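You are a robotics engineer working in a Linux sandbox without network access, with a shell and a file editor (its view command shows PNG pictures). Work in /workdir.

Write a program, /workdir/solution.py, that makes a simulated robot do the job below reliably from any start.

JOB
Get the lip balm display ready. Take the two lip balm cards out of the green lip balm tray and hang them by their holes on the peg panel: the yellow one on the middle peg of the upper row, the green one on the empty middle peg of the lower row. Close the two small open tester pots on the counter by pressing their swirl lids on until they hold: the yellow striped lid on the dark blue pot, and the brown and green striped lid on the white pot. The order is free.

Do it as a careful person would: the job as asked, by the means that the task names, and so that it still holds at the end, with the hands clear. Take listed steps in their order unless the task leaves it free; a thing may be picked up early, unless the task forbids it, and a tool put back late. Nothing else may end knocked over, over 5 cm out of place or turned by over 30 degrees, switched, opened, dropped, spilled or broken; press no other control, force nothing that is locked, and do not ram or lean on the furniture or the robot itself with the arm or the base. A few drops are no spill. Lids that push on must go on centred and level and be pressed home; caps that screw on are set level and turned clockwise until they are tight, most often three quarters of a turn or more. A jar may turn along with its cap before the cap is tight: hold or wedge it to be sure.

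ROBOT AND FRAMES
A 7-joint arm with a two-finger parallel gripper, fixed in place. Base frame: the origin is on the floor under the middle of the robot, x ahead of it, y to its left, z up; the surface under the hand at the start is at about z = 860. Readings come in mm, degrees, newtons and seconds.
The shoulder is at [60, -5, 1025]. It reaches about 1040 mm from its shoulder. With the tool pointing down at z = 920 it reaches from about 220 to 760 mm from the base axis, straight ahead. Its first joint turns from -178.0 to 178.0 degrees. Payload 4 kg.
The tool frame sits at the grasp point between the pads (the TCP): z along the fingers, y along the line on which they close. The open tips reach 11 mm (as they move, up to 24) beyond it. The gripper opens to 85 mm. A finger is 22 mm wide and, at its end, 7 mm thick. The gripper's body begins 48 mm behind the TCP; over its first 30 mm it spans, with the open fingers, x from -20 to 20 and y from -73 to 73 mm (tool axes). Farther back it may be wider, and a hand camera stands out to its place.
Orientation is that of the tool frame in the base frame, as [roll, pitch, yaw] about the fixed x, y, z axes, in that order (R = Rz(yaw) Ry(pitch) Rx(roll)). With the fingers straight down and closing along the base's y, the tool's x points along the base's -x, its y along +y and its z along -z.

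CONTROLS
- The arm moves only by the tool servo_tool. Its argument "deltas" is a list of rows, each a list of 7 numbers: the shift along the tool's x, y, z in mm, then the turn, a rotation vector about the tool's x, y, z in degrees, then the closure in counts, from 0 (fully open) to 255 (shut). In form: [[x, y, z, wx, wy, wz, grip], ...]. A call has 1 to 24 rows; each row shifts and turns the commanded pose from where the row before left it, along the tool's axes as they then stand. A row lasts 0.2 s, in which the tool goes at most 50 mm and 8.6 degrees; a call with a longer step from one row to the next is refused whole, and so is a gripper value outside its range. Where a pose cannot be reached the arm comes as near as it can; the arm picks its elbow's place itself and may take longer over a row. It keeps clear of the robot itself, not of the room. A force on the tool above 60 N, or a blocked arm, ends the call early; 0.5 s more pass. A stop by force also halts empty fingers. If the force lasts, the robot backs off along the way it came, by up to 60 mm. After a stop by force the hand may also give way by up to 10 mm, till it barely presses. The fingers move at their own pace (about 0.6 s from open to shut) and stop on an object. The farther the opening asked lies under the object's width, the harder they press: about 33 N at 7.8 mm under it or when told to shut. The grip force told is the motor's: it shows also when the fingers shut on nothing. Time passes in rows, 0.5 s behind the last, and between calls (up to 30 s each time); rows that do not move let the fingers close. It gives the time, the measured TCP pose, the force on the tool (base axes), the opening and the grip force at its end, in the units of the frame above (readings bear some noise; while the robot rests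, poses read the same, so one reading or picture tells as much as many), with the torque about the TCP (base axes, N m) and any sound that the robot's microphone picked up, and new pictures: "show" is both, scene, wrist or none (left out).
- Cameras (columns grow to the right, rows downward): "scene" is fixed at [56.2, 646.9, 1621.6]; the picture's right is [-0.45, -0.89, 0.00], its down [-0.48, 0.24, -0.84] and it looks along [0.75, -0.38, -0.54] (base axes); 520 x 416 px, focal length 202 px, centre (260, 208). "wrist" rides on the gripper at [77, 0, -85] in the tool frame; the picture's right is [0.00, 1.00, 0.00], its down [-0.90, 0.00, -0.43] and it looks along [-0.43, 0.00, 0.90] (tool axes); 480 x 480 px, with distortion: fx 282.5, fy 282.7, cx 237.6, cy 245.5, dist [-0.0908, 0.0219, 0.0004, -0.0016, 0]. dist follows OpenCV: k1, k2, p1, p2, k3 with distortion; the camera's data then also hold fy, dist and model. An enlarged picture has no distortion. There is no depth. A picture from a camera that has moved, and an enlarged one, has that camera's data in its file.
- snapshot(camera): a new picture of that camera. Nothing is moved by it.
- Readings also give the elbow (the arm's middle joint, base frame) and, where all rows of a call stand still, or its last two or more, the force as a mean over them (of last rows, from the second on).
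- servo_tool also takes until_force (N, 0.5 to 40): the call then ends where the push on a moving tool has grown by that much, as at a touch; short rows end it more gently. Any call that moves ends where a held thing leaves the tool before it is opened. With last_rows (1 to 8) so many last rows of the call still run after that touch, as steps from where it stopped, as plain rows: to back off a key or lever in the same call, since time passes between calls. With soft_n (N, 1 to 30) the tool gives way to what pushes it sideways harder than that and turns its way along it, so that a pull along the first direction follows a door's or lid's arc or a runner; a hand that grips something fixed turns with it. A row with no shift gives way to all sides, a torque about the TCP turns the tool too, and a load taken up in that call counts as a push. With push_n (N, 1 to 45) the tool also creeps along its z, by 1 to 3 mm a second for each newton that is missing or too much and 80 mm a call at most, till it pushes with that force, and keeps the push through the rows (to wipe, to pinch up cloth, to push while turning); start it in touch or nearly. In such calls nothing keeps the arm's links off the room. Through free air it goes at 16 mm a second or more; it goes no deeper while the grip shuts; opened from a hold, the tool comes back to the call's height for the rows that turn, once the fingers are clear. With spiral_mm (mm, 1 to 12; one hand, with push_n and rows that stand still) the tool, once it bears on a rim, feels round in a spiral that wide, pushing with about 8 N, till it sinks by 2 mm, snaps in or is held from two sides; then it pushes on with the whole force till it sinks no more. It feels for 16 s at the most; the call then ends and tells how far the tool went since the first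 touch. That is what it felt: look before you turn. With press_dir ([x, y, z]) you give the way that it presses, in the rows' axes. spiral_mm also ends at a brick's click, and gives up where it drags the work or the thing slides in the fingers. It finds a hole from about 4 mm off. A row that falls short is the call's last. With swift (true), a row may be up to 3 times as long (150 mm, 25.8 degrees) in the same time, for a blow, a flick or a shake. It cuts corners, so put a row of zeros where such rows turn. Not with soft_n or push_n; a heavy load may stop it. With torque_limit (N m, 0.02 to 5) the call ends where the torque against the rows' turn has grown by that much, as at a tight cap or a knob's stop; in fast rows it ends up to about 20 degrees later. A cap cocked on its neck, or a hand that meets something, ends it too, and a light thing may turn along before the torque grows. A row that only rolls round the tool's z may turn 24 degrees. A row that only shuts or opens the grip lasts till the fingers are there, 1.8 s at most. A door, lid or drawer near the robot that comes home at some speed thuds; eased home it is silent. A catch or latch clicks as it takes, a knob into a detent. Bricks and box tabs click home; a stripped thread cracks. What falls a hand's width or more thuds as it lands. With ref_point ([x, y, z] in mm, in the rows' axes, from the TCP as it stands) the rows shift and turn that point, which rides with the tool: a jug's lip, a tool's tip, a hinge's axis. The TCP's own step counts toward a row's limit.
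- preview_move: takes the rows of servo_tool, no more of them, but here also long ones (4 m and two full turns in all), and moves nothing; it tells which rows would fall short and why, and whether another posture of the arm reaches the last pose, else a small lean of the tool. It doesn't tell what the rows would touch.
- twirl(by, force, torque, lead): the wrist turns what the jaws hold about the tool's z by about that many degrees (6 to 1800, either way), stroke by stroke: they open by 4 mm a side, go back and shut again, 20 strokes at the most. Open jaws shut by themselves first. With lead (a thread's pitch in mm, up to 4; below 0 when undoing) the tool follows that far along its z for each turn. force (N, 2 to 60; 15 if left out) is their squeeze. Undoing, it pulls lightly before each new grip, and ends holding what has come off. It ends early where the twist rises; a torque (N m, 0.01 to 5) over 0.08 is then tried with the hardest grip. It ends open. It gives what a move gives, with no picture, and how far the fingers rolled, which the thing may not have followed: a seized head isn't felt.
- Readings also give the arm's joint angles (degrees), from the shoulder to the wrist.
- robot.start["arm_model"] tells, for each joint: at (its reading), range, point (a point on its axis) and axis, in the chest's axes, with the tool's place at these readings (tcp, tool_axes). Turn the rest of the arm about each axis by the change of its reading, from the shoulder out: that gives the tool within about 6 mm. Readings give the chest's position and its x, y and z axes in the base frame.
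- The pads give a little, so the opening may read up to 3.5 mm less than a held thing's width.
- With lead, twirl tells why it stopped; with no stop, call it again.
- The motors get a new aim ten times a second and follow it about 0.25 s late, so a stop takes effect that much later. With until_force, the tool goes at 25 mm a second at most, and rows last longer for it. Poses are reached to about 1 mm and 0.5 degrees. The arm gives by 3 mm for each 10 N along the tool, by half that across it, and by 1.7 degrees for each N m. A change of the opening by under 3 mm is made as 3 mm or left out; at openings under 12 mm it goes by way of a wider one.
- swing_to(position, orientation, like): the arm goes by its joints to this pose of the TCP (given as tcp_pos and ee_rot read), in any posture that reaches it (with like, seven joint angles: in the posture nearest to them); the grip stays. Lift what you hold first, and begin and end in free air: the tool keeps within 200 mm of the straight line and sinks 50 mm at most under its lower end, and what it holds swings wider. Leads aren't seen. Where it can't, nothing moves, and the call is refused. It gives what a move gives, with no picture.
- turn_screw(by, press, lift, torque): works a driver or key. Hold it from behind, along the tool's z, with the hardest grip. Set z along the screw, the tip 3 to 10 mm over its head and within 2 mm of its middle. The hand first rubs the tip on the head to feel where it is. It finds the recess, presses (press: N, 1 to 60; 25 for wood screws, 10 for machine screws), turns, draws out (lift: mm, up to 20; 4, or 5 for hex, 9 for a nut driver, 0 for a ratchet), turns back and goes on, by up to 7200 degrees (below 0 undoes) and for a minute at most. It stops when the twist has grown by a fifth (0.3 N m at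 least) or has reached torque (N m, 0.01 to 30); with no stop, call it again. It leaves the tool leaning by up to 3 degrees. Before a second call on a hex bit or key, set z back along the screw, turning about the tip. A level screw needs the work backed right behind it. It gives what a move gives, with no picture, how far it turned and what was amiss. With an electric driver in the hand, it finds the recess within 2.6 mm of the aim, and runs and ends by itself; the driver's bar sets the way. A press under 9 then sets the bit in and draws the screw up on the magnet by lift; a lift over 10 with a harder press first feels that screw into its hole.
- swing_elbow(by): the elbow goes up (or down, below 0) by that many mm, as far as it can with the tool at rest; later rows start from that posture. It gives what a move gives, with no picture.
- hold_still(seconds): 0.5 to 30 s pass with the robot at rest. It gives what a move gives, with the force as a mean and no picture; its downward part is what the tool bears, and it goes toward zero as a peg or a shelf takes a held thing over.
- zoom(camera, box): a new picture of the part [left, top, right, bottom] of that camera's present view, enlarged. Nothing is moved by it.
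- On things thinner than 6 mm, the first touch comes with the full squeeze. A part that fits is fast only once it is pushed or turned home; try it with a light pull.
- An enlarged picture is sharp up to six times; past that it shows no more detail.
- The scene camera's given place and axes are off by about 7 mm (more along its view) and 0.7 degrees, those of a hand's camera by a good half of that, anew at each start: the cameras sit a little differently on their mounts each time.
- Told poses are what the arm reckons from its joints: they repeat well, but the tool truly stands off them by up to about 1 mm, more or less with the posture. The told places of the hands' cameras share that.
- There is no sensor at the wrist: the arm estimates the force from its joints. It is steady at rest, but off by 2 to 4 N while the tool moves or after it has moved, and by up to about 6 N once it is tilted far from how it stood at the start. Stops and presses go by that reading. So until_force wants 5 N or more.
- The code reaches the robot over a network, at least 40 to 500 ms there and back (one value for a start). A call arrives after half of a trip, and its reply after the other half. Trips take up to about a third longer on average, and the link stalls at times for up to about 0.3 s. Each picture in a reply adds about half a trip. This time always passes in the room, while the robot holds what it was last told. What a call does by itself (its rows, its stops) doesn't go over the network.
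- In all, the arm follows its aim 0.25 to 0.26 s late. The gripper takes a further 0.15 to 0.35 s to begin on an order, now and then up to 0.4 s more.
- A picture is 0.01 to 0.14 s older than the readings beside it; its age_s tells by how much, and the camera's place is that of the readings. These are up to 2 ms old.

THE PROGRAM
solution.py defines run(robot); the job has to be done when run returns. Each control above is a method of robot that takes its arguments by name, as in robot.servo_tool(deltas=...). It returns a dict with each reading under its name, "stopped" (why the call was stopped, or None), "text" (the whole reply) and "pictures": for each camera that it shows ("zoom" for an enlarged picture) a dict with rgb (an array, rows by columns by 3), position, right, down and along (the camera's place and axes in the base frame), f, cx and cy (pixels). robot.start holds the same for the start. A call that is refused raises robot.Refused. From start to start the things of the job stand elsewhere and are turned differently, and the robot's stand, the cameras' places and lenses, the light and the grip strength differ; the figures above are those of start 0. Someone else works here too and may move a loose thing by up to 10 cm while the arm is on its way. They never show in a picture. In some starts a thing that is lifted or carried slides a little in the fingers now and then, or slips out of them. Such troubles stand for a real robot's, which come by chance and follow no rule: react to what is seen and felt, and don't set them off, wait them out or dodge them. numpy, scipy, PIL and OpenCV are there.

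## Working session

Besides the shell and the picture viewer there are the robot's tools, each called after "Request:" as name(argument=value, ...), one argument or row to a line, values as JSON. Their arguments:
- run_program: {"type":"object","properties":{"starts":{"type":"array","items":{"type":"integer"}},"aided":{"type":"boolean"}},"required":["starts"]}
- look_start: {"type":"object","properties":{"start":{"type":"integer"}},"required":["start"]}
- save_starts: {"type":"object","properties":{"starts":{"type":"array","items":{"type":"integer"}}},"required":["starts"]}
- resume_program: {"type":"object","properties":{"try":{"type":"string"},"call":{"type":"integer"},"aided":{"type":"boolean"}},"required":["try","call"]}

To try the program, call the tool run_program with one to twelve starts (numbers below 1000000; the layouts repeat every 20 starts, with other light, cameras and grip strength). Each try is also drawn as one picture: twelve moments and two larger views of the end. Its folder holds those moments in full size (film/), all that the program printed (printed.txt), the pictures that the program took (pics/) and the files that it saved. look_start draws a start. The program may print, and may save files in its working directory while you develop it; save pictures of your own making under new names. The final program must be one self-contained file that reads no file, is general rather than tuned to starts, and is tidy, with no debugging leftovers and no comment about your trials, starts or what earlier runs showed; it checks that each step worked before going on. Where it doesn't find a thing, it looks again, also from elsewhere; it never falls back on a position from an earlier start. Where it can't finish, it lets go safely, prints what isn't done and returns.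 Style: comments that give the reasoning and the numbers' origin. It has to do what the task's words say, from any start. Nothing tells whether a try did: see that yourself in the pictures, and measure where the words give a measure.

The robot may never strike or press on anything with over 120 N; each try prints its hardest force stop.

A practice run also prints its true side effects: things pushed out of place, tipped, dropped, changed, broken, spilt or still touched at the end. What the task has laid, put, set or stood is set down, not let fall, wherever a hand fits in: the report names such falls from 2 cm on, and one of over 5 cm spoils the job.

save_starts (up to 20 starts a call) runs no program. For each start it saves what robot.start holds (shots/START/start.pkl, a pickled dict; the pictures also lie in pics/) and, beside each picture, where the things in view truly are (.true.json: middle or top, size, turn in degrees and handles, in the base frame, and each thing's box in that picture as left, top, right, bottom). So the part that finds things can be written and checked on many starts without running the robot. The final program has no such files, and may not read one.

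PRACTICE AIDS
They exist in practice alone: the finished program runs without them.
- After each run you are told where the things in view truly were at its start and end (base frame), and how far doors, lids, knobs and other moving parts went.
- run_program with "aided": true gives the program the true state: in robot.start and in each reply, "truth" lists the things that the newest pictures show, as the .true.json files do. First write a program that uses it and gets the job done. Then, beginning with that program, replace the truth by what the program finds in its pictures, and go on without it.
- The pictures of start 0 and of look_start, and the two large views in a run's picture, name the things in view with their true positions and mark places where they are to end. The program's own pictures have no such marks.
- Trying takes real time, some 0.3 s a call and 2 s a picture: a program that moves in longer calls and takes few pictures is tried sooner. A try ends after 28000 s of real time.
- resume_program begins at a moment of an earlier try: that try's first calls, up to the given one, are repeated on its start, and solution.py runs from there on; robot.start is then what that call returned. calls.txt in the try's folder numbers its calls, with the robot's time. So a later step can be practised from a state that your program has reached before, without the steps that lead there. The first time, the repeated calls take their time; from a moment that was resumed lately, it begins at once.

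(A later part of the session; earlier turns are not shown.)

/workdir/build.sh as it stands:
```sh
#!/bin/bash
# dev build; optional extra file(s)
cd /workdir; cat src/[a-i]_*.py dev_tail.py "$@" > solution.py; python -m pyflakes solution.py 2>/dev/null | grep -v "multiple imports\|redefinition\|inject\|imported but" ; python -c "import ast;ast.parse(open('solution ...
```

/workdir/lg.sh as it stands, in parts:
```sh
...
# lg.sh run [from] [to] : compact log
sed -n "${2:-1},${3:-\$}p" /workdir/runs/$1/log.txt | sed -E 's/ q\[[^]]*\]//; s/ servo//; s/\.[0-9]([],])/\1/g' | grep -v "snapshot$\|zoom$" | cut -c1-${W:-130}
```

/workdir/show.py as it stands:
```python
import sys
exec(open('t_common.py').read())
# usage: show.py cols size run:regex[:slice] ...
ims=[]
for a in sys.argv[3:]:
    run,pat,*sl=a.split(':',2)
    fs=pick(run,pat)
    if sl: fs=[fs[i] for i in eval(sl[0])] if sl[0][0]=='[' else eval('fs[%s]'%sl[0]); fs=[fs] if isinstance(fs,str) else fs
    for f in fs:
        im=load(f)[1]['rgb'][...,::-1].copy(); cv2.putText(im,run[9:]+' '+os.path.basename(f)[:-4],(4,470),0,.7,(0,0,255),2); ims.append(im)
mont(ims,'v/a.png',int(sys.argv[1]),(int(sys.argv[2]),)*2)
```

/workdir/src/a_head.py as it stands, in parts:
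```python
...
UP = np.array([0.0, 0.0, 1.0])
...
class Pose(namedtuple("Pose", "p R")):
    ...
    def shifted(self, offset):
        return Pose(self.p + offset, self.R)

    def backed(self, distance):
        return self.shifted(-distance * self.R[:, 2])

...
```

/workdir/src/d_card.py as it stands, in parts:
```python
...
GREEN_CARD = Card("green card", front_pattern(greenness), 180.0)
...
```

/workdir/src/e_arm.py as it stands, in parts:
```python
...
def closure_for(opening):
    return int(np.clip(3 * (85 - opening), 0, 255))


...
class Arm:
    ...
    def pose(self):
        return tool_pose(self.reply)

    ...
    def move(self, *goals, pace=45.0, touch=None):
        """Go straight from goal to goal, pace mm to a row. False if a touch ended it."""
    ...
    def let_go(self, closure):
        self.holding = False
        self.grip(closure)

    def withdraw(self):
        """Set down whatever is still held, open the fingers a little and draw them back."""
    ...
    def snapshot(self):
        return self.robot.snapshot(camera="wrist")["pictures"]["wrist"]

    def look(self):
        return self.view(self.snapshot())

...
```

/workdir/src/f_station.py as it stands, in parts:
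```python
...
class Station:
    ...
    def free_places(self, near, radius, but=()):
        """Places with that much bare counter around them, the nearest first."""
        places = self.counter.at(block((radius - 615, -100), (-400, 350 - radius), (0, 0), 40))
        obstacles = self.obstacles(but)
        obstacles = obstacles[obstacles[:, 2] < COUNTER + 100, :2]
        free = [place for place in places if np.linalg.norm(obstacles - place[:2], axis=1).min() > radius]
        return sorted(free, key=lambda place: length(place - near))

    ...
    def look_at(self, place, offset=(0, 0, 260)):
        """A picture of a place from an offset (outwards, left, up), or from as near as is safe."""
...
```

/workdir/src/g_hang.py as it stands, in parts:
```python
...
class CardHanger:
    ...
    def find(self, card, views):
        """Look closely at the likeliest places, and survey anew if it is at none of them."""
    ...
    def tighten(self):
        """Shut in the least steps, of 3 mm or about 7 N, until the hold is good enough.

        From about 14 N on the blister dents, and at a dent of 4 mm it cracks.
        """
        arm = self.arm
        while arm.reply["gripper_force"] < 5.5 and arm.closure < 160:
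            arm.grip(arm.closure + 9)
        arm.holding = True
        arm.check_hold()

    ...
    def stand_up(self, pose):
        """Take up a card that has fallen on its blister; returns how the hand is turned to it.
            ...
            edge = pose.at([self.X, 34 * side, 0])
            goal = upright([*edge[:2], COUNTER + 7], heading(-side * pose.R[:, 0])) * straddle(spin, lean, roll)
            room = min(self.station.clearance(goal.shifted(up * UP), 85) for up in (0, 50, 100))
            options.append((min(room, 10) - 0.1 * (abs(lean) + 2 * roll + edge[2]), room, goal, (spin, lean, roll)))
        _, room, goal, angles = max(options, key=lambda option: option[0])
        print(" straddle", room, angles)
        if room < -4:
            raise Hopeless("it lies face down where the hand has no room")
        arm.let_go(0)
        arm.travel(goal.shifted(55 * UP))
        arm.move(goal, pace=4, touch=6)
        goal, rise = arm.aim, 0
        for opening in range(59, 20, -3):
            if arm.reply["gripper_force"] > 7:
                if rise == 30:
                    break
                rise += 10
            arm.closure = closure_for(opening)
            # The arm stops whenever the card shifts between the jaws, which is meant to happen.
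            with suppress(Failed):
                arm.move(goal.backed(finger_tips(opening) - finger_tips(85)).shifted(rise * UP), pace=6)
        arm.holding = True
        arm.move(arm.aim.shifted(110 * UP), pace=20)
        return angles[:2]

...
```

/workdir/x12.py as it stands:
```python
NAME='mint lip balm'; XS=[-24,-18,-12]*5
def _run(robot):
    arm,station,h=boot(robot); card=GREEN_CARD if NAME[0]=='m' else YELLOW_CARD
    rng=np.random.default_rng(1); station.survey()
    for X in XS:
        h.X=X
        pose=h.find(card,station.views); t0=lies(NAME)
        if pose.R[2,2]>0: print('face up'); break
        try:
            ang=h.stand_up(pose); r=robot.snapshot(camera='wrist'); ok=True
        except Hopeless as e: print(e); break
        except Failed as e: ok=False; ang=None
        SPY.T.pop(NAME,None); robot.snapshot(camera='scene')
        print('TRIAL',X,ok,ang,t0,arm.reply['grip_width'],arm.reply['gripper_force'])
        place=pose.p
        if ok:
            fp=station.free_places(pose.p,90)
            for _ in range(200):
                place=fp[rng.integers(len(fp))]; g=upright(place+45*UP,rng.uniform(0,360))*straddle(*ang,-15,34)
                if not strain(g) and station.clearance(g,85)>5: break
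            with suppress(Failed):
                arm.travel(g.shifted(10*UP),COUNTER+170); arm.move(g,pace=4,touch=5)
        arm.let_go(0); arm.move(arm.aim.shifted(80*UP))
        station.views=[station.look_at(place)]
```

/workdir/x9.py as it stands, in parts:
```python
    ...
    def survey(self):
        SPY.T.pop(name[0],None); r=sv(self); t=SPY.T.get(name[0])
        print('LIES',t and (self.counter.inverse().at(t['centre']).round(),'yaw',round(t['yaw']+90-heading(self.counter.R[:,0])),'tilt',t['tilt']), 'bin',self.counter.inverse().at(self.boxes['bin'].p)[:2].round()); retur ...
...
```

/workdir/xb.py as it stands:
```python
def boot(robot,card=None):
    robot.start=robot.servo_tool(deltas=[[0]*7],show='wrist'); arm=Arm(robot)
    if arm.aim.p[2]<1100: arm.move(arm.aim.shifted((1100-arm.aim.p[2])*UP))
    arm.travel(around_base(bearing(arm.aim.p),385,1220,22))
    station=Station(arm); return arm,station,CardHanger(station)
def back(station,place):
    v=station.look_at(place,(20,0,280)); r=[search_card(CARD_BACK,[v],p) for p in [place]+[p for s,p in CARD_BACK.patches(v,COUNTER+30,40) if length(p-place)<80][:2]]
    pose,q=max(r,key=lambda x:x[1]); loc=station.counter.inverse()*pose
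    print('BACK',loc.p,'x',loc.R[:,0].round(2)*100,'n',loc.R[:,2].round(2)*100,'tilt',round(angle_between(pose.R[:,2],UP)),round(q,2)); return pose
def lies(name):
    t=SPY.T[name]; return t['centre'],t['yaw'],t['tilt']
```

```bash
cd /workdir && python - <<'EOF'
s=open('src/g_hang.py').read()
a=s.index('        goal, rise = arm.aim, 0'); b=s.index('            arm.closure = closure_for(opening)')
s=s[:a]+'''        goal, rise, opening = arm.aim, 0, 62
        while opening > 25 and (rise < 36 or arm.reply["gripper_force"] < 6):
            if arm.reply["gripper_force"] < 6:
                opening -= 3
            else:
                rise += 2
'''+s[b:]
s=s.replace('''        arm.holding = True
        arm.move(arm.aim.shifted(110 * UP), pace=20)''','''            print(" up", rise, opening, arm.reply["grip_width"], arm.reply["gripper_force"])
        arm.holding = True
        arm.move(arm.aim.shifted(110 * UP), pace=20)''')
open('src/g_hang.py','w').write(s)
s=open('x12.py').read()
s=s.replace('XS=[-24,-18,-12]*5','XS=[-22,-16]*5').replace("fp=station.free_places(pose.p,90)","fp=station.free_places(pose.p,80)").replace("place=pose.p\n","place=pose.p; SPY.T.pop(NAME,None)\n")
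s=s.replace("SPY.T.pop(NAME,None); robot.snapshot(camera='scene')\n        print","print").replace("r=robot.snapshot(camera='wrist'); ok","r=arm.look(); ok")
s=s.replace("arm.let_go(0); arm.move(arm.aim.shifted(80*UP))","arm.let_go(0)\n        with suppress(Failed): arm.move(arm.aim.backed(80 if ok else 1))")
open('x12.py','w').write(s)
EOF
./build.sh xb.py x12.py
cat > tr.sh <<'EOF'
grep -v "^  " /workdir/runs/$1/log.txt | grep -v "^ spot\|^ walls" | awk '/^ up/{printf "%s:%d/%d ",$2,$4+.5,$5+.5;next}{print}'
EOF
chmod +x tr.sh
```

```text
(no output)
```

Request:
resume_program(
  try="034_start24",
  call=68,
  aided=true,
)

```text
start 24: the program ran to its end; ended at 772 s after 365 calls; force stops 0; side effects: none; picture: runs/044_start24/film.png
truly, at the start (base frame, mm): lemon lip balm middle [563.0, 287.0, 880.0], turned -89.0 degrees; upper middle peg top [868.0, 110.0, 1360.0], turned -90.0 degrees; mint lip balm middle [563.0, 185.0, 880.0], turned -89.0 degrees; lower middle peg top [845.0, 110.0, 1180.0], turned -90.0 degrees; lemon lip balm tester middle [401.0, 203.0, 866.0], turned 87.0 degrees; mint lip balm tester middle [350.0, 135.0, 866.0], turned 81.0 degrees; price checker switch middle [456.0, -162.0, 899.0], turned to 12.0 degrees (shut -12.0, open 12.0); void key middle [456.0, -240.0, 898.0], slid to -0.0 (shut 0.0, open 3.0); clear key middle [456.0, -300.0, 898.0], slid to -0.0 (shut 0.0, open 3.0); mint swirl lid middle [310.0, -50.0, 873.0], turned -90.0 degrees; lip balm tray middle [563.0, 180.0, 890.0], turned -90.0 degrees; returns bin middle [793.0, 10.0, 902.0], turned -90.0 degrees; mint lip balm middle [864.0, -110.0, 1307.0], turned -90.0 degrees
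truly, at the end (base frame, mm): lemon lip balm middle [838.0, 110.0, 1307.0], turned -90.0 degrees; upper middle peg top [868.0, 110.0, 1360.0], turned -90.0 degrees; mint lip balm middle [321.0, -100.0, 876.0], turned -178.0 degrees; lower middle peg top [845.0, 110.0, 1180.0], turned -90.0 degrees; lemon lip balm tester middle [401.0, 203.0, 866.0], turned 87.0 degrees; mint lip balm tester middle [350.0, 135.0, 866.0], turned 81.0 degrees; mint swirl lid middle [319.0, -47.0, 873.0], turned -93.0 degrees; price checker switch middle [456.0, -162.0, 899.0], turned to 12.0 degrees (shut -12.0, open 12.0); void key middle [456.0, -240.0, 898.0], slid to -0.0 (shut 0.0, open 3.0); clear key middle [456.0, -300.0, 898.0], slid to -0.0 (shut 0.0, open 3.0); lip balm tray middle [563.0, 180.0, 890.0], turned -90.0 degrees; lemon swirl lid middle [310.0, 330.0, 873.0], turned -90.0 degrees
truly, parts that move: price checker switch turns from -12 (shut) to 12 (open) degrees: 12 at the start, 12 to 12 on the way, 12 at the end; void key slides from 0 (shut) to 3 (open) mm: -0 at the start, -0 to -0 on the way, -0 at the end; clear key slides from 0 (shut) to 3 (open) mm: -0 at the start, -0 to -0 on the way, -0 at the end; label printer lid turns from 0 (shut) to 110 (open) degrees: -0 at the start, -0 to -0 on the way, -0 at the end
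AL -16 False None ([342.0, -120.0, 876.0], -171.0, 167) 22.9 0.1
TRIAL -22 False None ([327.0, -128.0, 879.0], -177.0, 170) 22.9 0.1
TRIAL -16 False None ([335.0, -98.0, 876.0], -168.0, 167) 22.9 0.1
 calls 365 t 771.5
```

```bash
cd /workdir && ./tr.sh 044_start24
```

```text
 straddle 26.64717722731291 (0, -20, 0)
0:59/0 0:56/0 0:54/0 0:50/2 0:49/4 0:46/7 2:46/6 4:46/6 4:41/4 4:39/3 4:38/11 6:38/10 8:37/8 10:35/1 10:32/1 10:31/6 12:29/1 12:27/3 12:25/8 TRIAL -22 False None ([782.0, 230.0, 876.0], 89.0, 167) 22.9 0.0
 straddle 24.858074896771427 (0, 20, 0)
0:60/0 0:56/1 0:53/1 0:51/3 0:49/6 2:49/5 2:47/9 4:47/8 6:46/6 6:43/4 6:43/13 8:42/11 10:41/10 12:41/8 14:39/3 14:35/1 14:34/5 14:33/16 16:33/16 18:33/17 20:33/16 22:33/16 24:33/16 26:33/17 28:33/16 30:33/17 32:33/17 34:33/16 36:33/16 TRIAL -16 True (0, 20) ([803.0, 212.0, 876.0], 90.0, 175) 33.3 15.8
 straddle 20.079967500867667 (0, 0, 0)
0:60/1 0:56/0 0:53/6 0:50/2 0:51/11 2:51/12 4:51/12 6:50/9 8:49/6 10:47/1 10:44/2 10:44/9 12:43/7 14:41/3 14:38/1 14:35/1 14:34/7 16:33/7 18:32/1 18:29/1 18:29/8 20:28/6 22:24/1 22:26/11 TRIAL -22 False None ([308.0, -234.0, 876.0], -149.0, 167) 13.3 0.1
 straddle 21.17351410437726 (0, 0, 0)
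0:60/2 0:57/4 0:55/5 0:54/13 2:54/10 4:51/5 4:49/7 6:49/7 8:49/5 8:48/11 10:47/8 12:46/5 12:43/8 14:43/6 16:41/3 16:38/1 16:35/2 16:34/9 18:32/4 18:31/7 20:30/3 20:28/10 22:27/7 24:26/1 24:24/3 TRIAL -16 False None ([307.0, -203.0, 876.0], -148.0, 167) 22.9 0.0
 straddle 29.0 (0, 0, 0)
0:60/1 0:56/0 0:54/2 0:53/9 2:51/4 2:50/11 4:50/9 6:47/2 6:46/9 8:45/2 8:37/21 10:41/0 10:39/2 10:37/8 12:36/4 12:34/9 14:33/4 14:31/9 16:31/7 18:29/1 18:27/4 18:26/14 TRIAL -22 False None ([304.0, -170.0, 876.0], -176.0, 167) 22.6 0.0
 straddle 22.66450442559733 (0, 0, 0)
0:60/3 0:57/3 0:54/5 0:54/13 2:53/9 4:53/7 6:50/2 6:49/8 8:49/6 8:48/13 10:47/11 12:46/9 14:44/2 14:44/11 16:44/9 18:41/4 18:40/9 20:39/4 20:38/8 22:38/8 24:36/2 24:34/7 26:33/2 26:31/4 26:30/11 28:29/9 30:27/2 30:26/10 TRIAL -16 False None ([321.0, -142.0, 876.0], 178.0, 167) 22.9 0.2
 straddle 19.459374326929037 (0, 0, 0)
0:60/2 0:57/3 0:54/4 0:50/2 0:49/5 0:45/7 2:44/3 2:42/4 2:40/5 2:36/7 4:36/4 4:33/5 4:30/7 6:30/4 6:27/5 6:25/7 TRIAL -22 False None ([336.0, -118.0, 876.0], -171.0, 167) 23.3 0.1
 straddle 15.36616670489704 (0, 0, 0)
0:60/1 0:54/1 0:54/1 0:51/2 0:48/3 0:45/5 0:43/7 2:42/5 2:40/6 4:40/4 4:37/6 6:36/3 6:34/4 6:31/9 8:31/5 8:28/8 10:28/7 12:26/2 12:25/6 TRIAL -16 False None ([342.0, -120.0, 876.0], -171.0, 167) 22.9 0.1
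 straddle 13.930201326167378 (0, 0, 0)
0:59/0 0:56/0 0:54/2 0:51/3 0:49/6 0:49/15 2:49/12 4:47/9 6:46/5 6:43/9 8:43/7 10:40/0 10:38/0 10:36/4 10:34/8 12:34/6 12:31/13 14:30/9 16:29/3 16:29/10 18:27/3 18:26/10 TRIAL -22 False None ([327.0, -128.0, 879.0], -177.0, 170) 22.9 0.1
 straddle 21.946225304656025 (0, 0, 0)
0:60/1 0:55/2 0:53/0 0:51/3 0:48/4 0:46/7 2:45/4 2:43/6 4:41/3 4:39/5 4:37/7 6:36/5 6:34/7 8:33/4 8:31/8 10:30/4 10:28/6 12:28/4 12:26/7 TRIAL -16 False None ([335.0, -98.0, 876.0], -168.0, 167) 22.9 0.1
```

```bash
cd /workdir && cat > x13.py <<'EOF'
NAME='mint lip balm'
def _run(robot):
    arm,station,h=boot(robot); card=GREEN_CARD
    def hook(n,k):
        st=[f.name for f in traceback.extract_stack()]
        if n=='servo_tool' and 'stand_up' in st and 'travel' not in st:
            print('T',lies(NAME)); return dict(k,show='wrist')
    station.survey(); h.X=-22
    pose=h.find(card,station.views); robot.hook=hook
    with suppress(Failed): h.stand_up(pose)
EOF
./build.sh xb.py x13.py
```

```text
(no output)
```

Request:
resume_program(
  try="034_start24",
  call=68,
  aided=true,
)

```text
start 24: the program ran to its end; ended at 242 s after 59 calls; force stops 0; side effects: balm is still touched; picture: runs/045_start24/film.png
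truly, at the start (base frame, mm): lemon lip balm middle [563.0, 287.0, 880.0], turned -89.0 degrees; upper middle peg top [868.0, 110.0, 1360.0], turned -90.0 degrees; mint lip balm middle [563.0, 185.0, 880.0], turned -89.0 degrees; lower middle peg top [845.0, 110.0, 1180.0], turned -90.0 degrees; lemon lip balm tester middle [401.0, 203.0, 866.0], turned 87.0 degrees; mint lip balm tester middle [350.0, 135.0, 866.0], turned 81.0 degrees; price checker switch middle [456.0, -162.0, 899.0], turned to 12.0 degrees (shut -12.0, open 12.0); void key middle [456.0, -240.0, 898.0], slid to -0.0 (shut 0.0, open 3.0); clear key middle [456.0, -300.0, 898.0], slid to -0.0 (shut 0.0, open 3.0); mint swirl lid middle [310.0, -50.0, 873.0], turned -90.0 degrees; lip balm tray middle [563.0, 180.0, 890.0], turned -90.0 degrees; returns bin middle [793.0, 10.0, 902.0], turned -90.0 degrees; mint lip balm middle [864.0, -110.0, 1307.0], turned -90.0 degrees
truly, at the end (base frame, mm): lemon lip balm middle [838.0, 110.0, 1307.0], turned -90.0 degrees; upper middle peg top [868.0, 110.0, 1360.0], turned -90.0 degrees; mint lip balm middle [795.0, 225.0, 1031.0], turned 89.0 degrees; lemon lip balm tester middle [401.0, 203.0, 866.0], turned 87.0 degrees; mint lip balm tester middle [350.0, 135.0, 866.0], turned 81.0 degrees; lemon lip balm middle [864.0, 330.0, 1127.0], turned -90.0 degrees; lemon lip balm middle [910.0, 330.0, 1127.0], turned -90.0 degrees; lip balm tray middle [563.0, 180.0, 890.0], turned -90.0 degrees; returns bin middle [793.0, 10.0, 902.0], turned -90.0 degrees; lemon lip balm middle [864.0, 330.0, 1307.0], turned -90.0 degrees; lemon lip balm middle [910.0, 330.0, 1307.0], turned -90.0 degrees; lemon lip balm middle [911.0, 110.0, 1307.0], turned -90.0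 degrees; memo pad middle [649.0, 571.0, 926.0], turned -90.0 degrees; memo pad middle [662.0, 575.0, 926.0], turned -90.0 degrees; memo pad middle [636.0, 575.0, 926.0], turned -90.0 degrees; memo pad middle [623.0, 571.0, 926.0], turned -90.0 degrees
truly, parts that move: price checker switch turns from -12 (shut) to 12 (open) degrees: 12 at the start, 12 to 12 on the way, 12 at the end; void key slides from 0 (shut) to 3 (open) mm: -0 at the start, -0 to -0 on the way, -0 at the end; clear key slides from 0 (shut) to 3 (open) mm: -0 at the start, -0 to -0 on the way, -0 at the end
T ([795.0, 225.0, 915.0], 90.0, 90)
T ([795.0, 225.0, 917.0], 91.0, 90)
T ([795.0, 225.0, 919.0], 89.0, 90)
T ([795.0, 225.0, 921.0], 87.0, 90)
 calls 59 t 241.3
```

```bash
cd /workdir && R=$(ls runs | tail -1); echo $R; grep "^T\|^ up" runs/$R/log.txt | paste - - | cut -c1-100; python show.py 4 320 "$R:stand_up:[1,2,4,6,8,10,12,14,16,18,20,-1]"
```

```text
045_start24
T ([782.0, 230.0, 876.0], 89.0, 167)	T ([782.0, 230.0, 876.0], 89.0, 167)
T ([786.0, 236.0, 882.0], 97.0, 136)	 up 0 59 59.9 1.6
T ([787.0, 229.0, 884.0], 96.0, 131)	 up 0 56 57.7 4.7
T ([787.0, 229.0, 884.0], 96.0, 130)	 up 0 53 54.4 4.8
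T ([787.0, 228.0, 886.0], 95.0, 128)	 up 0 50 52.2 5.7
T ([787.0, 228.0, 886.0], 95.0, 127)	 up 0 47 48.5 5.8
T ([787.0, 228.0, 888.0], 95.0, 125)	 up 0 44 47.4 10.4
T ([788.0, 228.0, 888.0], 95.0, 124)	 up 2 44 47.4 10.1
T ([788.0, 228.0, 889.0], 95.0, 124)	 up 4 44 47.4 8.8
T ([788.0, 227.0, 889.0], 95.0, 124)	 up 6 44 46.6 9.0
T ([788.0, 226.0, 889.0], 95.0, 123)	 up 8 44 44.8 3.2
T ([788.0, 224.0, 891.0], 95.0, 120)	 up 8 41 44.4 11.1
T ([789.0, 224.0, 891.0], 95.0, 121)	 up 10 41 44.0 9.9
T ([789.0, 224.0, 891.0], 95.0, 120)	 up 12 41 43.7 8.2
T ([789.0, 224.0, 892.0], 95.0, 119)	 up 14 41 42.9 5.2
T ([789.0, 225.0, 893.0], 95.0, 118)	 up 14 38 41.1 9.5
T ([789.0, 227.0, 894.0], 95.0, 116)	 up 16 38 40.7 8.9
T ([789.0, 227.0, 894.0], 95.0, 115)	 up 18 38 38.9 3.6
T ([790.0, 226.0, 896.0], 96.0, 111)	 up 18 35 35.9 3.8
T ([794.0, 225.0, 901.0], 93.0, 102)	 up 18 32 33.3 3.4
T ([795.0, 226.0, 904.0], 92.0, 94)	 up 18 29 31.8 10.9
T ([795.0, 226.0, 904.0], 92.0, 92)	 up 20 29 31.4 9.3
T ([794.0, 225.0, 905.0], 92.0, 90)	 up 22 29 31.4 9.2
T ([795.0, 225.0, 907.0], 92.0, 90)	 up 24 29 31.4 9.2
T ([795.0, 225.0, 909.0], 87.0, 90)	 up 26 29 31.4 9.0
T ([795.0, 225.0, 911.0], 87.0, 90)	 up 28 29 31.4 8.8
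T ([795.0, 225.0, 913.0], 93.0, 90)	 up 30 29 31.4 8.9
T ([795.0, 225.0, 915.0], 90.0, 90)	 up 32 29 31.4 9.2
T ([795.0, 225.0, 917.0], 91.0, 90)	 up 34 29 31.4 9.0
T ([795.0, 225.0, 919.0], 89.0, 90)	 up 36 29 31.4 9.0
T ([795.0, 225.0, 921.0], 87.0, 90)	
```

View /workdir/v/a.png

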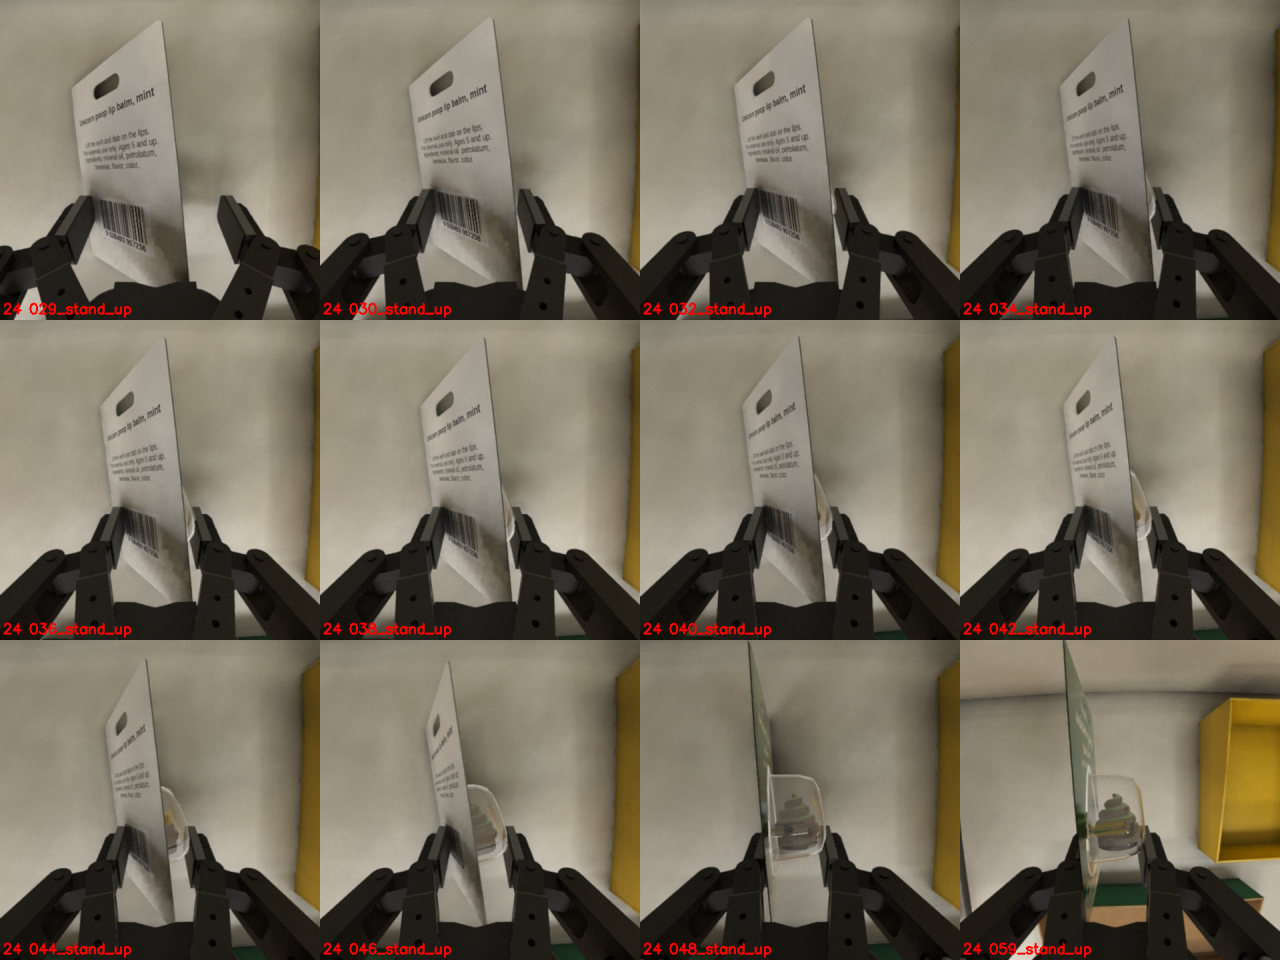

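```bash
cd /workdir && sed -i 's/XS=\[-22,-16\]\*5/XS=[-10,-3]*5/' x12.py && ./build.sh xb.py x12.py
```

```text
(no output)
```

Request:
resume_program(
  try="034_start24",
  call=68,
  aided=true,
)

```text
start 24: the program ran to its end; ended at 726 s after 368 calls; force stops 0; side effects: none; picture: runs/046_start24/film.png
truly, at the start (base frame, mm): lemon lip balm middle [563.0, 287.0, 880.0], turned -89.0 degrees; upper middle peg top [868.0, 110.0, 1360.0], turned -90.0 degrees; mint lip balm middle [563.0, 185.0, 880.0], turned -89.0 degrees; lower middle peg top [845.0, 110.0, 1180.0], turned -90.0 degrees; lemon lip balm tester middle [401.0, 203.0, 866.0], turned 87.0 degrees; mint lip balm tester middle [350.0, 135.0, 866.0], turned 81.0 degrees; price checker switch middle [456.0, -162.0, 899.0], turned to 12.0 degrees (shut -12.0, open 12.0); void key middle [456.0, -240.0, 898.0], slid to -0.0 (shut 0.0, open 3.0); clear key middle [456.0, -300.0, 898.0], slid to -0.0 (shut 0.0, open 3.0); mint swirl lid middle [310.0, -50.0, 873.0], turned -90.0 degrees; lip balm tray middle [563.0, 180.0, 890.0], turned -90.0 degrees; returns bin middle [793.0, 10.0, 902.0], turned -90.0 degrees; mint lip balm middle [864.0, -110.0, 1307.0], turned -90.0 degrees
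truly, at the end (base frame, mm): lemon lip balm middle [838.0, 110.0, 1307.0], turned -90.0 degrees; upper middle peg top [868.0, 110.0, 1360.0], turned -90.0 degrees; mint lip balm middle [314.0, -174.0, 876.0], turned 147.0 degrees; lower middle peg top [845.0, 110.0, 1180.0], turned -90.0 degrees; lemon lip balm tester middle [401.0, 203.0, 866.0], turned 87.0 degrees; mint lip balm tester middle [350.0, 135.0, 866.0], turned 81.0 degrees; mint swirl lid middle [310.0, -50.0, 873.0], turned -90.0 degrees; price checker switch middle [456.0, -162.0, 899.0], turned to 12.0 degrees (shut -12.0, open 12.0); void key middle [456.0, -240.0, 898.0], slid to -0.0 (shut 0.0, open 3.0); clear key middle [456.0, -300.0, 898.0], slid to -0.0 (shut 0.0, open 3.0); lip balm tray middle [563.0, 180.0, 890.0], turned -90.0 degrees
truly, parts that move: price checker switch turns from -12 (shut) to 12 (open) degrees: 12 at the start, 12 to 12 on the way, 12 at the end; void key slides from 0 (shut) to 3 (open) mm: -0 at the start, -0 to -0 on the way, -0 at the end; clear key slides from 0 (shut) to 3 (open) mm: -0 at the start, -0 to -0 on the way, -0 at the end; label printer lid turns from 0 (shut) to 110 (open) degrees: -0 at the start, -0 to -0 on the way, -0 at the end

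TRIAL -3 False None ([325.0, -193.0, 876.0], 93.0, 167) 22.6 0.1
TRIAL -10 True (0, 0) ([312.0, -206.0, 876.0], 82.0, 167) 33.3 13.4
TRIAL -3 False None ([313.0, -160.0, 876.0], 137.0, 167) 22.9 0.0
 calls 368 t 724.9
```

```bash
cd /workdir && ./tr.sh $(ls runs | tail -1)
```

```text
 straddle 26.105234889701705 (0, -20, 0)
0:60/0 0:56/1 0:53/1 0:51/3 0:49/8 2:49/7 4:48/3 4:45/4 4:42/7 6:43/7 8:43/7 10:43/7 12:41/2 12:41/9 14:40/7 16:39/2 16:36/7 18:36/7 20:36/5 20:34/9 22:31/0 22:29/2 22:27/2 22:26/9 TRIAL -10 False None ([782.0, 230.0, 876.0], 89.0, 167) 23.3 0.0
 straddle 12.898199790014417 (0, -20, 0)
0:59/1 0:56/0 0:54/1 0:51/3 0:50/7 2:50/5 2:47/9 4:47/7 6:46/7 8:44/2 8:42/5 8:40/7 10:39/4 10:36/5 10:34/7 12:34/7 14:32/1 14:30/1 14:26/3 14:24/5 TRIAL -3 False None ([801.0, 219.0, 876.0], 92.0, 167) 23.3 0.1
 straddle 8.624506531540874 (0, -20, 0)
0:60/2 0:55/2 0:54/2 0:54/12 2:54/12 4:53/10 6:53/7 8:51/5 8:49/7 10:49/6 12:47/2 12:45/3 12:43/6 12:40/10 14:40/9 16:39/6 18:39/6 20:39/2 20:37/9 22:37/7 24:36/5 24:34/13 26:33/2 26:30/2 26:28/7 28:28/6 30:26/1 30:25/6 TRIAL -10 False None ([787.0, 209.0, 876.0], 106.0, 167) 22.9 0.0
 straddle 17.01227739518913 (180, 20, 0)
0:60/0 0:56/1 0:54/3 0:50/3 0:47/2 0:45/4 0:41/2 0:39/3 0:37/4 0:34/4 0:31/5 0:30/13 2:30/12 4:30/11 6:28/4 6:25/6 TRIAL -3 False None ([784.0, 199.0, 876.0], 113.0, 167) 23.3 0.1
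 straddle 15.88337740497309 (0, -20, 0)
0:59/0 0:56/1 0:54/1 0:52/6 2:51/4 2:50/7 4:49/6 4:48/10 6:47/7 8:46/4 8:44/11 10:44/9 12:43/7 14:43/5 14:40/1 14:37/9 16:36/4 16:35/8 18:34/4 18:33/13 20:33/13 22:33/13 24:33/13 26:33/13 28:33/13 30:33/13 32:33/12 34:33/13 36:33/13 TRIAL -10 True (0, -20) ([772.0, 221.0, 876.0], 123.0, 167) 33.3 12.8
 straddle 29.0 (0, 0, 0)
0:60/0 0:56/1 0:54/2 0:51/5 0:50/9 2:50/8 4:49/5 4:45/5 4:43/7 6:42/3 6:40/7 8:39/3 8:38/10 10:36/5 10:36/14 12:34/8 14:34/5 14:33/12 16:29/1 16:26/1 16:24/6 TRIAL -3 False None ([341.0, -213.0, 876.0], 73.0, 167) 23.3 0.1
 straddle 29.0 (0, 0, 0)
0:59/0 0:56/1 0:53/0 0:50/0 0:47/0 0:44/0 0:41/0 0:39/0 0:35/0 0:33/0 0:29/0 0:26/0 0:23/0 TRIAL -10 False None ([325.0, -216.0, 876.0], 94.0, 167) 23.3 0.1
 straddle 29.0 (0, 0, 0)
0:60/3 0:57/4 0:56/7 2:55/5 2:53/7 4:50/2 4:49/6 6:49/5 6:48/14 8:47/11 10:46/7 12:44/2 12:43/5 12:40/8 14:39/2 14:36/4 14:34/11 16:34/10 18:33/3 18:33/14 20:32/11 22:31/9 24:29/3 24:28/6 26:27/2 26:25/9 TRIAL -3 False None ([325.0, -193.0, 876.0], 93.0, 167) 22.6 0.1
 straddle 29.0 (0, 0, 0)
0:60/0 0:57/0 0:51/3 0:54/13 2:54/11 4:53/7 6:51/3 6:49/5 6:49/14 8:48/11 10:47/8 12:45/4 12:45/12 14:44/9 16:43/6 16:40/9 18:39/4 18:36/1 18:34/7 20:33/6 20:33/14 22:33/14 24:33/14 26:33/13 28:33/14 30:33/13 32:33/14 34:33/14 36:33/13 TRIAL -10 True (0, 0) ([312.0, -206.0, 876.0], 82.0, 167) 33.3 13.4
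 straddle 28.843784490698965 (0, 0, 0)
0:59/1 0:56/1 0:54/3 0:52/5 0:50/12 2:50/11 4:49/7 6:49/1 6:46/5 6:43/9 8:43/7 10:41/2 10:41/8 12:39/4 12:39/13 14:36/5 14:35/11 16:35/11 18:33/3 18:31/9 20:31/6 20:30/15 22:27/4 22:26/11 TRIAL -3 False None ([313.0, -160.0, 876.0], 137.0, 167) 22.9 0.0
```

```bash
cd /workdir && cat > x13.py <<'EOF'
NAME='mint lip balm'
def _run(robot):
    arm,station,h=boot(robot); card=GREEN_CARD
    def hook(n,k):
        st=[f.name for f in traceback.extract_stack()]
        if n=='servo_tool' and 'stand_up' in st and 'travel' not in st:
            print('T',lies(NAME)); return dict(k,show='wrist')
    station.survey(); h.X=-14
    robot.hook=hook
    for i in range(3):
        pose=h.find(card,station.views)
        try: h.stand_up(pose); arm.withdraw()
        except Failed: print('FAILED',SPY.n); break
        station.views=[station.look_at(pose.p)]
EOF
./build.sh xb.py x13.py
```

```text
(no output)
```

Request:
resume_program(
  try="034_start24",
  call=68,
  aided=true,
)

```text
start 24: the program ran to its end; ended at 368 s after 127 calls; force stops 0; side effects: none; picture: runs/047_start24/film.png
truly, at the start (base frame, mm): lemon lip balm middle [563.0, 287.0, 880.0], turned -89.0 degrees; upper middle peg top [868.0, 110.0, 1360.0], turned -90.0 degrees; mint lip balm middle [563.0, 185.0, 880.0], turned -89.0 degrees; lower middle peg top [845.0, 110.0, 1180.0], turned -90.0 degrees; lemon lip balm tester middle [401.0, 203.0, 866.0], turned 87.0 degrees; mint lip balm tester middle [350.0, 135.0, 866.0], turned 81.0 degrees; price checker switch middle [456.0, -162.0, 899.0], turned to 12.0 degrees (shut -12.0, open 12.0); void key middle [456.0, -240.0, 898.0], slid to -0.0 (shut 0.0, open 3.0); clear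 key middle [456.0, -300.0, 898.0], slid to -0.0 (shut 0.0, open 3.0); mint swirl lid middle [310.0, -50.0, 873.0], turned -90.0 degrees; lip balm tray middle [563.0, 180.0, 890.0], turned -90.0 degrees; returns bin middle [793.0, 10.0, 902.0], turned -90.0 degrees; mint lip balm middle [864.0, -110.0, 1307.0], turned -90.0 degrees
truly, at the end (base frame, mm): lemon lip balm middle [838.0, 110.0, 1307.0], turned -90.0 degrees; upper middle peg top [868.0, 110.0, 1360.0], turned -90.0 degrees; mint lip balm middle [803.0, 215.0, 876.0], turned 91.0 degrees; lemon lip balm tester middle [401.0, 203.0, 866.0], turned 87.0 degrees; mint lip balm tester middle [350.0, 135.0, 866.0], turned 81.0 degrees; lemon lip balm middle [864.0, 330.0, 1127.0], turned -90.0 degrees; returns bin middle [793.0, 10.0, 902.0], turned -90.0 degrees; lip balm tray middle [563.0, 180.0, 890.0], turned -90.0 degrees; lemon lip balm middle [910.0, 330.0, 1127.0], turned -90.0 degrees; lemon lip balm middle [864.0, 330.0, 1307.0], turned -90.0 degrees; lemon lip balm middle [911.0, 110.0, 1307.0], turned -90.0 degrees; lemon lip balm middle [910.0, 330.0, 1307.0], turned -90.0 degrees; memo pad middle [662.0, 575.0, 926.0], turned -90.0 degrees; memo pad middle [649.0, 571.0, 926.0], turned -90.0 degrees; memo pad middle [636.0, 575.0, 926.0], turned -90.0 degrees; memo pad middle [623.0, 571.0, 926.0], turned -90.0 degrees
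truly, parts that move: price checker switch turns from -12 (shut) to 12 (open) degrees: 12 at the start, 12 to 12 on the way, 12 at the end; void key slides from 0 (shut) to 3 (open) mm: -0 at the start, -0 to -0 on the way, -0 at the end; clear key slides from 0 (shut) to 3 (open) mm: -0 at the start, -0 to -0 on the way, -0 at the end
T ([806.0, 190.0, 878.0], 90.0, 147)
T ([807.0, 191.0, 879.0], 89.0, 145)
T ([807.0, 191.0, 880.0], 90.0, 144)
FAILED 127
 calls 127 t 367.6
```

```bash
cd /workdir && R=$(ls runs | tail -1); echo $R; grep "^T\|^ up" runs/$R/log.txt | tail -44 | tr -d '\n' | sed 's/\.0//g; s/T (/\n/g' | cut -c1-100; grep FAILED runs/$R/log.txt; python show.py 4 320 "$R:stand_up:[-22,-19,-16,-14,-12,-10,-8,-6,-5,-4,-3,-2]"
```

```text
047_start24

[801, 205, 916], 96, 93) up 32 29 33.7 13.3
[801, 205, 918], 96, 93) up 34 29 33.7 13.9
[801, 205, 920], 95, 93) up 36 29 33.7 13.4
[801, 205, 922], 95, 93)
[805, 192, 876], 96, 167)
[805, 192, 876], 96, 167)
[806, 187, 875], 94, 160) up 0 59 59.6 1.2
[807, 191, 875], 92, 161) up 0 56 57 1.5
[806, 193, 875], 92, 163) up 0 53 53.3 1.4
[806, 193, 875], 91, 161) up 0 50 50.7 3.3
[806, 193, 875], 91, 160) up 0 47 47.4 2
[806, 193, 876], 92, 158) up 0 44 45.5 4.7
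[806, 193, 875], 91, 158) up 0 41 41.4 3.2
[807, 192, 876], 91, 155) up 0 38 40.7 6.8
[806, 192, 876], 91, 155) up 2 38 40.7 6.7
[806, 192, 876], 91, 155) up 4 38 40.3 5.3
[806, 191, 877], 91, 154) up 4 35 35.9 3
[806, 191, 877], 90, 151) up 4 32 34 6.7
[807, 190, 877], 90, 150) up 6 32 33.7 6.5
[807, 190, 877], 90, 150) up 8 32 33.3 4.9
[806, 190, 878], 90, 149) up 8 29 30.3 5.6
[806, 190, 878], 90, 147) up 8 26 28.1 5.6
[807, 191, 879], 89, 145) up 8 23 26.3 11.7
[807, 191, 880], 90, 144)
FAILED 127
```

View /workdir/v/a.png

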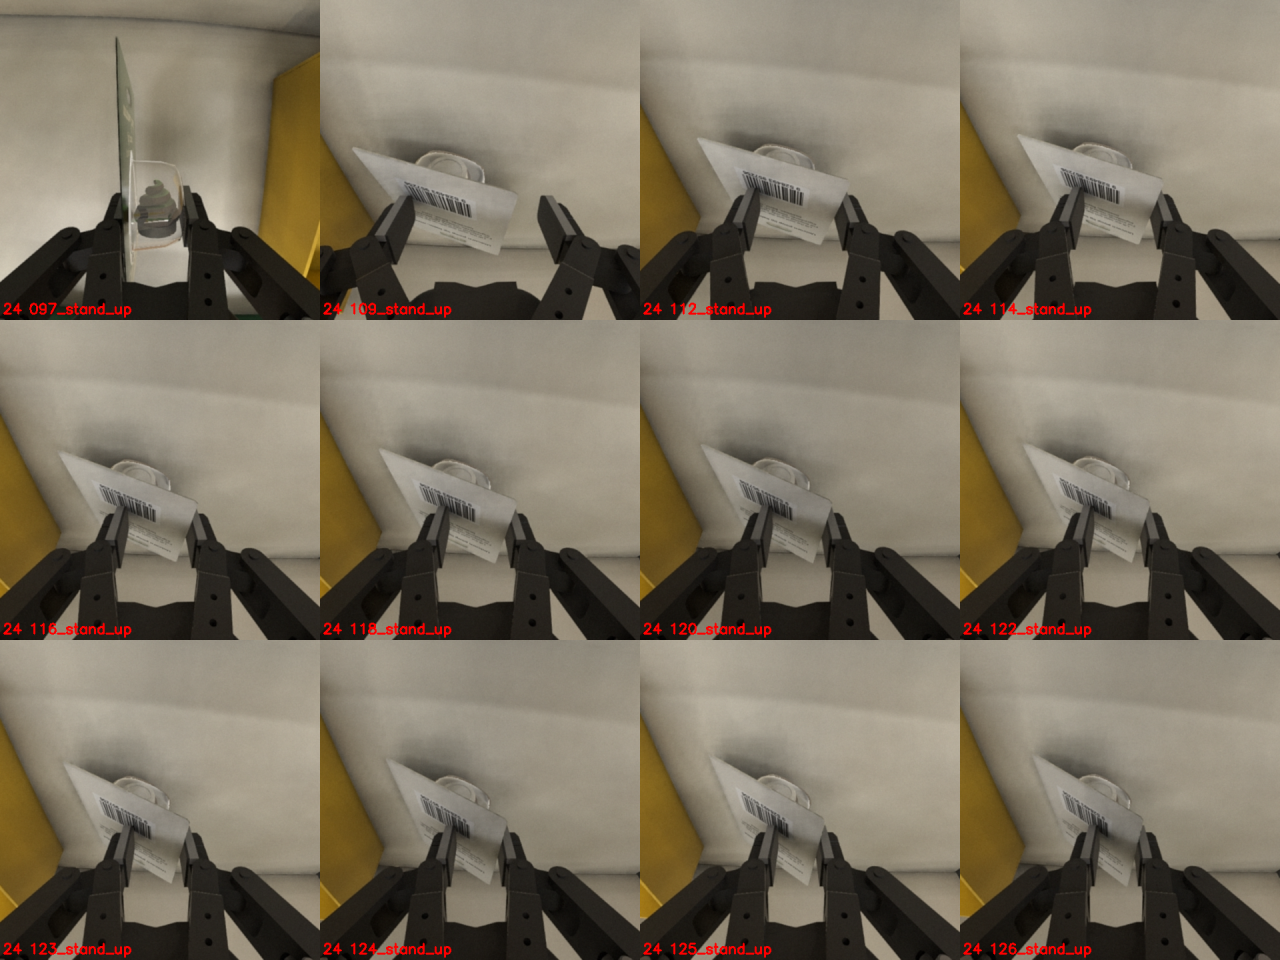

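```bash
cd /workdir && for R in 044 046 047; do grep -h -B0 -A8 "^ straddle" runs/${R}_start24/log.txt | grep "stand_up servo\|straddle" | awk '/straddle/{n=0; printf "\n%s %s %s ",$3,$4,$5; next}{n++; if(n==3||n==2) printf "%s ",$0}' | sed -E 's/ q\[[^]]*\]//g; s/ +[0-9]+ stand_up servo t[0-9.]+//g; s/ r\[[^]]*\]//g; s/w8[0-9.]+ g[0-9.]+//g; s/\.[0-9]([],])/\1/g' | cut -c1-170; done
```

```text
(0, -20, 0) p[755, 227, 936] F[-1, 2, 0]  p[755, 226, 886] F[-2, 1, 0]  stopped in row 14: the force on the tool changed by as much as was ask   
(0, 20, 0) p[784, 220, 990] F[-0, 1, -1]  p[783, 220, 936] F[0, 0, -0]     
(0, 0, 0) p[323, -246, 991] F[-1, 3, -2]  p[325, -247, 932] F[-1, 3, -1]     
(0, 0, 0) p[318, -210, 989] F[-1, 1, 0]  p[320, -211, 932] F[-1, 1, 1]     
(0, 0, 0) p[311, -190, 932] F[0, 3, -0]  p[311, -189, 880] F[-1, 3, -0]  stopped in row 14: the force on the tool changed by as much as was ask   
(0, 0, 0) p[326, -156, 932] F[-2, 3, 0]  p[326, -156, 880] F[-4, 0, 2]     
(0, 0, 0) p[325, -138, 932] F[-1, 2, -1]  p[326, -138, 901] F[-1, 2, 2]  stopped in row 10: the force on the tool changed by as much as was ask   
(0, 0, 0) p[331, -136, 932] F[-1, 1, 0]  p[331, -136, 900] F[-1, 1, -0]  stopped in row 11: the force on the tool changed by as much as was ask   
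(0, 0, 0) p[335, -148, 932] F[-1, 2, 0]  p[335, -149, 882] F[-2, 1, -0]  stopped in row 14: the force on the tool changed by as much as was ask   
(0, 0, 0) p[325, -114, 933] F[-2, 3, 0]  p[326, -113, 900] F[-1, 3, 0]  stopped in row 11: the force on the tool changed by as much as was ask   

(0, -20, 0) p[767, 225, 935] F[-2, 2, -2]  p[768, 226, 886] F[-2, 2, 1]  stopped in row 14: the force on the tool changed by as much as was ask   
(0, -20, 0) p[793, 213, 936] F[-0, 2, -1]  p[793, 214, 886] F[-2, 2, 1]  stopped in row 14: the force on the tool changed by as much as was ask   
(0, -20, 0) p[774, 201, 936] F[-1, 1, 0]  p[775, 202, 885] F[-0, 0, 4]     
(180, 20, 0) p[772, 210, 935] F[-2, 1, -1]  p[773, 210, 899] F[-0, 1, -1]  stopped in row 11: the force on the tool changed by as much as was ask   
(0, -20, 0) p[762, 211, 936] F[-0, 2, -0]  p[763, 211, 886] F[-2, 2, 2]  stopped in row 14: the force on the tool changed by as much as was ask   
(0, 0, 0) p[338, -215, 932] F[0, 1, -2]  p[337, -215, 880] F[-0, 0, 1]  stopped in row 14: the force on the tool changed by as much as was ask   
(0, 0, 0) p[315, -220, 933] F[-1, 5, 0]  p[315, -221, 912] F[-1, 1, -0]  stopped in row 7: the force on the tool changed by as much as was aske   
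(0, 0, 0) p[323, -197, 931] F[-1, 0, -0]  p[323, -197, 880] F[-2, 1, 3]     
(0, 0, 0) p[301, -208, 933] F[-0, 1, -1]  p[302, -208, 880] F[-2, 2, 0]  stopped in row 14: the force on the tool changed by as much as was ask   
(0, 0, 0) p[315, -163, 931] F[-1, 3, 2]  p[315, -163, 880] F[-0, 1, 0]  stopped in row 14: the force on the tool changed by as much as was ask   

(0, -20, 0)   26 stand_up servo_tool p[763, 226, 935] F[-1, 3, 0]     
(0, -20, 0)   66 stand_up servo_tool p[780, 205, 936] F[-3, 1, -0]     
(0, 20, 0)   106 stand_up servo_tool p[785, 205, 990] F[-0, 3, -2]     
```

```bash
cd /workdir && sed -i 's/        arm.move(goal, pace=4, touch=6)/        arm.move(goal, pace=4, touch=12)/' src/g_hang.py && sed -i 's/h.X=-14/h.X=-18/; s/range(3)/range(6)/' x13.py && ./build.sh xb.py x13.py
```

```text
(no output)
```

Request:
resume_program(
  try="034_start24",
  call=68,
  aided=true,
)

```text
start 24: the program ran to its end; ended at 315 s after 97 calls; force stops 0; side effects: none; picture: runs/048_start24/film.png
truly, at the start (base frame, mm): lemon lip balm middle [563.0, 287.0, 880.0], turned -89.0 degrees; upper middle peg top [868.0, 110.0, 1360.0], turned -90.0 degrees; mint lip balm middle [563.0, 185.0, 880.0], turned -89.0 degrees; lower middle peg top [845.0, 110.0, 1180.0], turned -90.0 degrees; lemon lip balm tester middle [401.0, 203.0, 866.0], turned 87.0 degrees; mint lip balm tester middle [350.0, 135.0, 866.0], turned 81.0 degrees; price checker switch middle [456.0, -162.0, 899.0], turned to 12.0 degrees (shut -12.0, open 12.0); void key middle [456.0, -240.0, 898.0], slid to -0.0 (shut 0.0, open 3.0); clear key middle [456.0, -300.0, 898.0], slid to -0.0 (shut 0.0, open 3.0); mint swirl lid middle [310.0, -50.0, 873.0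], turned -90.0 degrees; lip balm tray middle [563.0, 180.0, 890.0], turned -90.0 degrees; returns bin middle [793.0, 10.0, 902.0], turned -90.0 degrees; mint lip balm middle [864.0, -110.0, 1307.0], turned -90.0 degrees
truly, at the end (base frame, mm): lemon lip balm middle [838.0, 110.0, 1307.0], turned -90.0 degrees; upper middle peg top [868.0, 110.0, 1360.0], turned -90.0 degrees; mint lip balm middle [824.0, 201.0, 876.0], turned 105.0 degrees; lower middle peg top [845.0, 110.0, 1180.0], turned -90.0 degrees; lemon lip balm tester middle [401.0, 203.0, 866.0], turned 87.0 degrees; mint lip balm tester middle [350.0, 135.0, 866.0], turned 81.0 degrees; returns bin middle [793.0, 10.0, 902.0], turned -90.0 degrees; lemon lip balm middle [864.0, 330.0, 1127.0], turned -90.0 degrees; lip balm tray middle [563.0, 180.0, 890.0], turned -90.0 degrees; lemon lip balm middle [910.0, 330.0, 1127.0], turned -90.0 degrees; lemon lip balm middle [864.0, 330.0, 1307.0], turned -90.0 degrees; lemon lip balm middle [911.0, 110.0, 1307.0], turned -90.0 degrees; lemon lip balm middle [910.0, 330.0, 1307.0], turned -90.0 degrees; memo pad middle [662.0, 575.0, 926.0], turned -90.0 degrees; memo pad middle [649.0, 571.0, 926.0], turned -90.0 degrees; memo pad middle [636.0, 575.0, 926.0], turned -90.0 degrees
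truly, parts that move: price checker switch turns from -12 (shut) to 12 (open) degrees: 12 at the start, 12 to 12 on the way, 12 at the end; void key slides from 0 (shut) to 3 (open) mm: -0 at the start, -0 to -0 on the way, -0 at the end; clear key slides from 0 (shut) to 3 (open) mm: -0 at the start, -0 to -0 on the way, -0 at the end
T ([827.0, 209.0, 886.0], 101.0, 127)
T ([827.0, 209.0, 888.0], 102.0, 125)
T ([827.0, 210.0, 888.0], 103.0, 125)
FAILED 97
 calls 97 t 314.5
```

```bash
cd /workdir && R=$(ls runs | tail -1); echo $R; grep -c straddle runs/$R/log.txt; grep "^T\|^ up" runs/$R/log.txt | tail -50 | tr -d '\n' | sed 's/\.0//g; s/T (/\n/g' | cut -c1-100; grep FAILED runs/$R/log.txt; python show.py 4 320 "$R:stand_up:[-22,-19,-16,-14,-12,-10,-8,-6,-5,-4,-3,-2]"
```

```text
048_start24
2
 up 0 56 55.9 4.2
[811, 203, 884], 98, 130) up 0 53 54 4.7
[811, 202, 885], 97, 129) up 0 50 51.1 5.2
[811, 202, 886], 97, 127) up 0 47 50.7 10.6
[811, 201, 886], 97, 127) up 2 47 50.7 10.2
[811, 201, 887], 97, 127) up 4 47 50.3 8.9
[811, 201, 887], 97, 126) up 6 47 49.6 6.7
[811, 201, 888], 97, 125) up 8 47 48.5 2.2
[812, 199, 887], 98, 126) up 8 44 45.1 5.2
[815, 204, 885], 101, 130) up 8 41 42.9 6.3
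[819, 205, 885], 103, 130) up 10 41 42.5 4.5
[822, 206, 885], 103, 129) up 10 38 39.6 9.3
[827, 208, 886], 104, 128) up 12 38 39.2 4.3
[828, 209, 884], 104, 131) up 12 35 38.5 11.7
[828, 210, 884], 104, 131) up 14 35 38.5 12.1
[828, 210, 884], 104, 131) up 16 35 37.7 9.7
[828, 210, 884], 104, 130) up 18 35 36.6 6.3
[828, 211, 885], 105, 129) up 20 35 34.8 1.4
[827, 207, 884], 99, 131) up 20 32 32.9 2
[827, 208, 884], 100, 130) up 20 29 30.7 3.2
[827, 208, 885], 100, 128) up 20 26 30 13.2
[827, 208, 886], 101, 128) up 22 26 30 12.1
[827, 208, 886], 101, 128) up 24 26 29.6 10.5
[827, 209, 886], 101, 127) up 26 26 26.6 3.2
[827, 209, 888], 102, 125) up 26 23 26.6 12.6
[827, 210, 888], 103, 125)
FAILED 97
```

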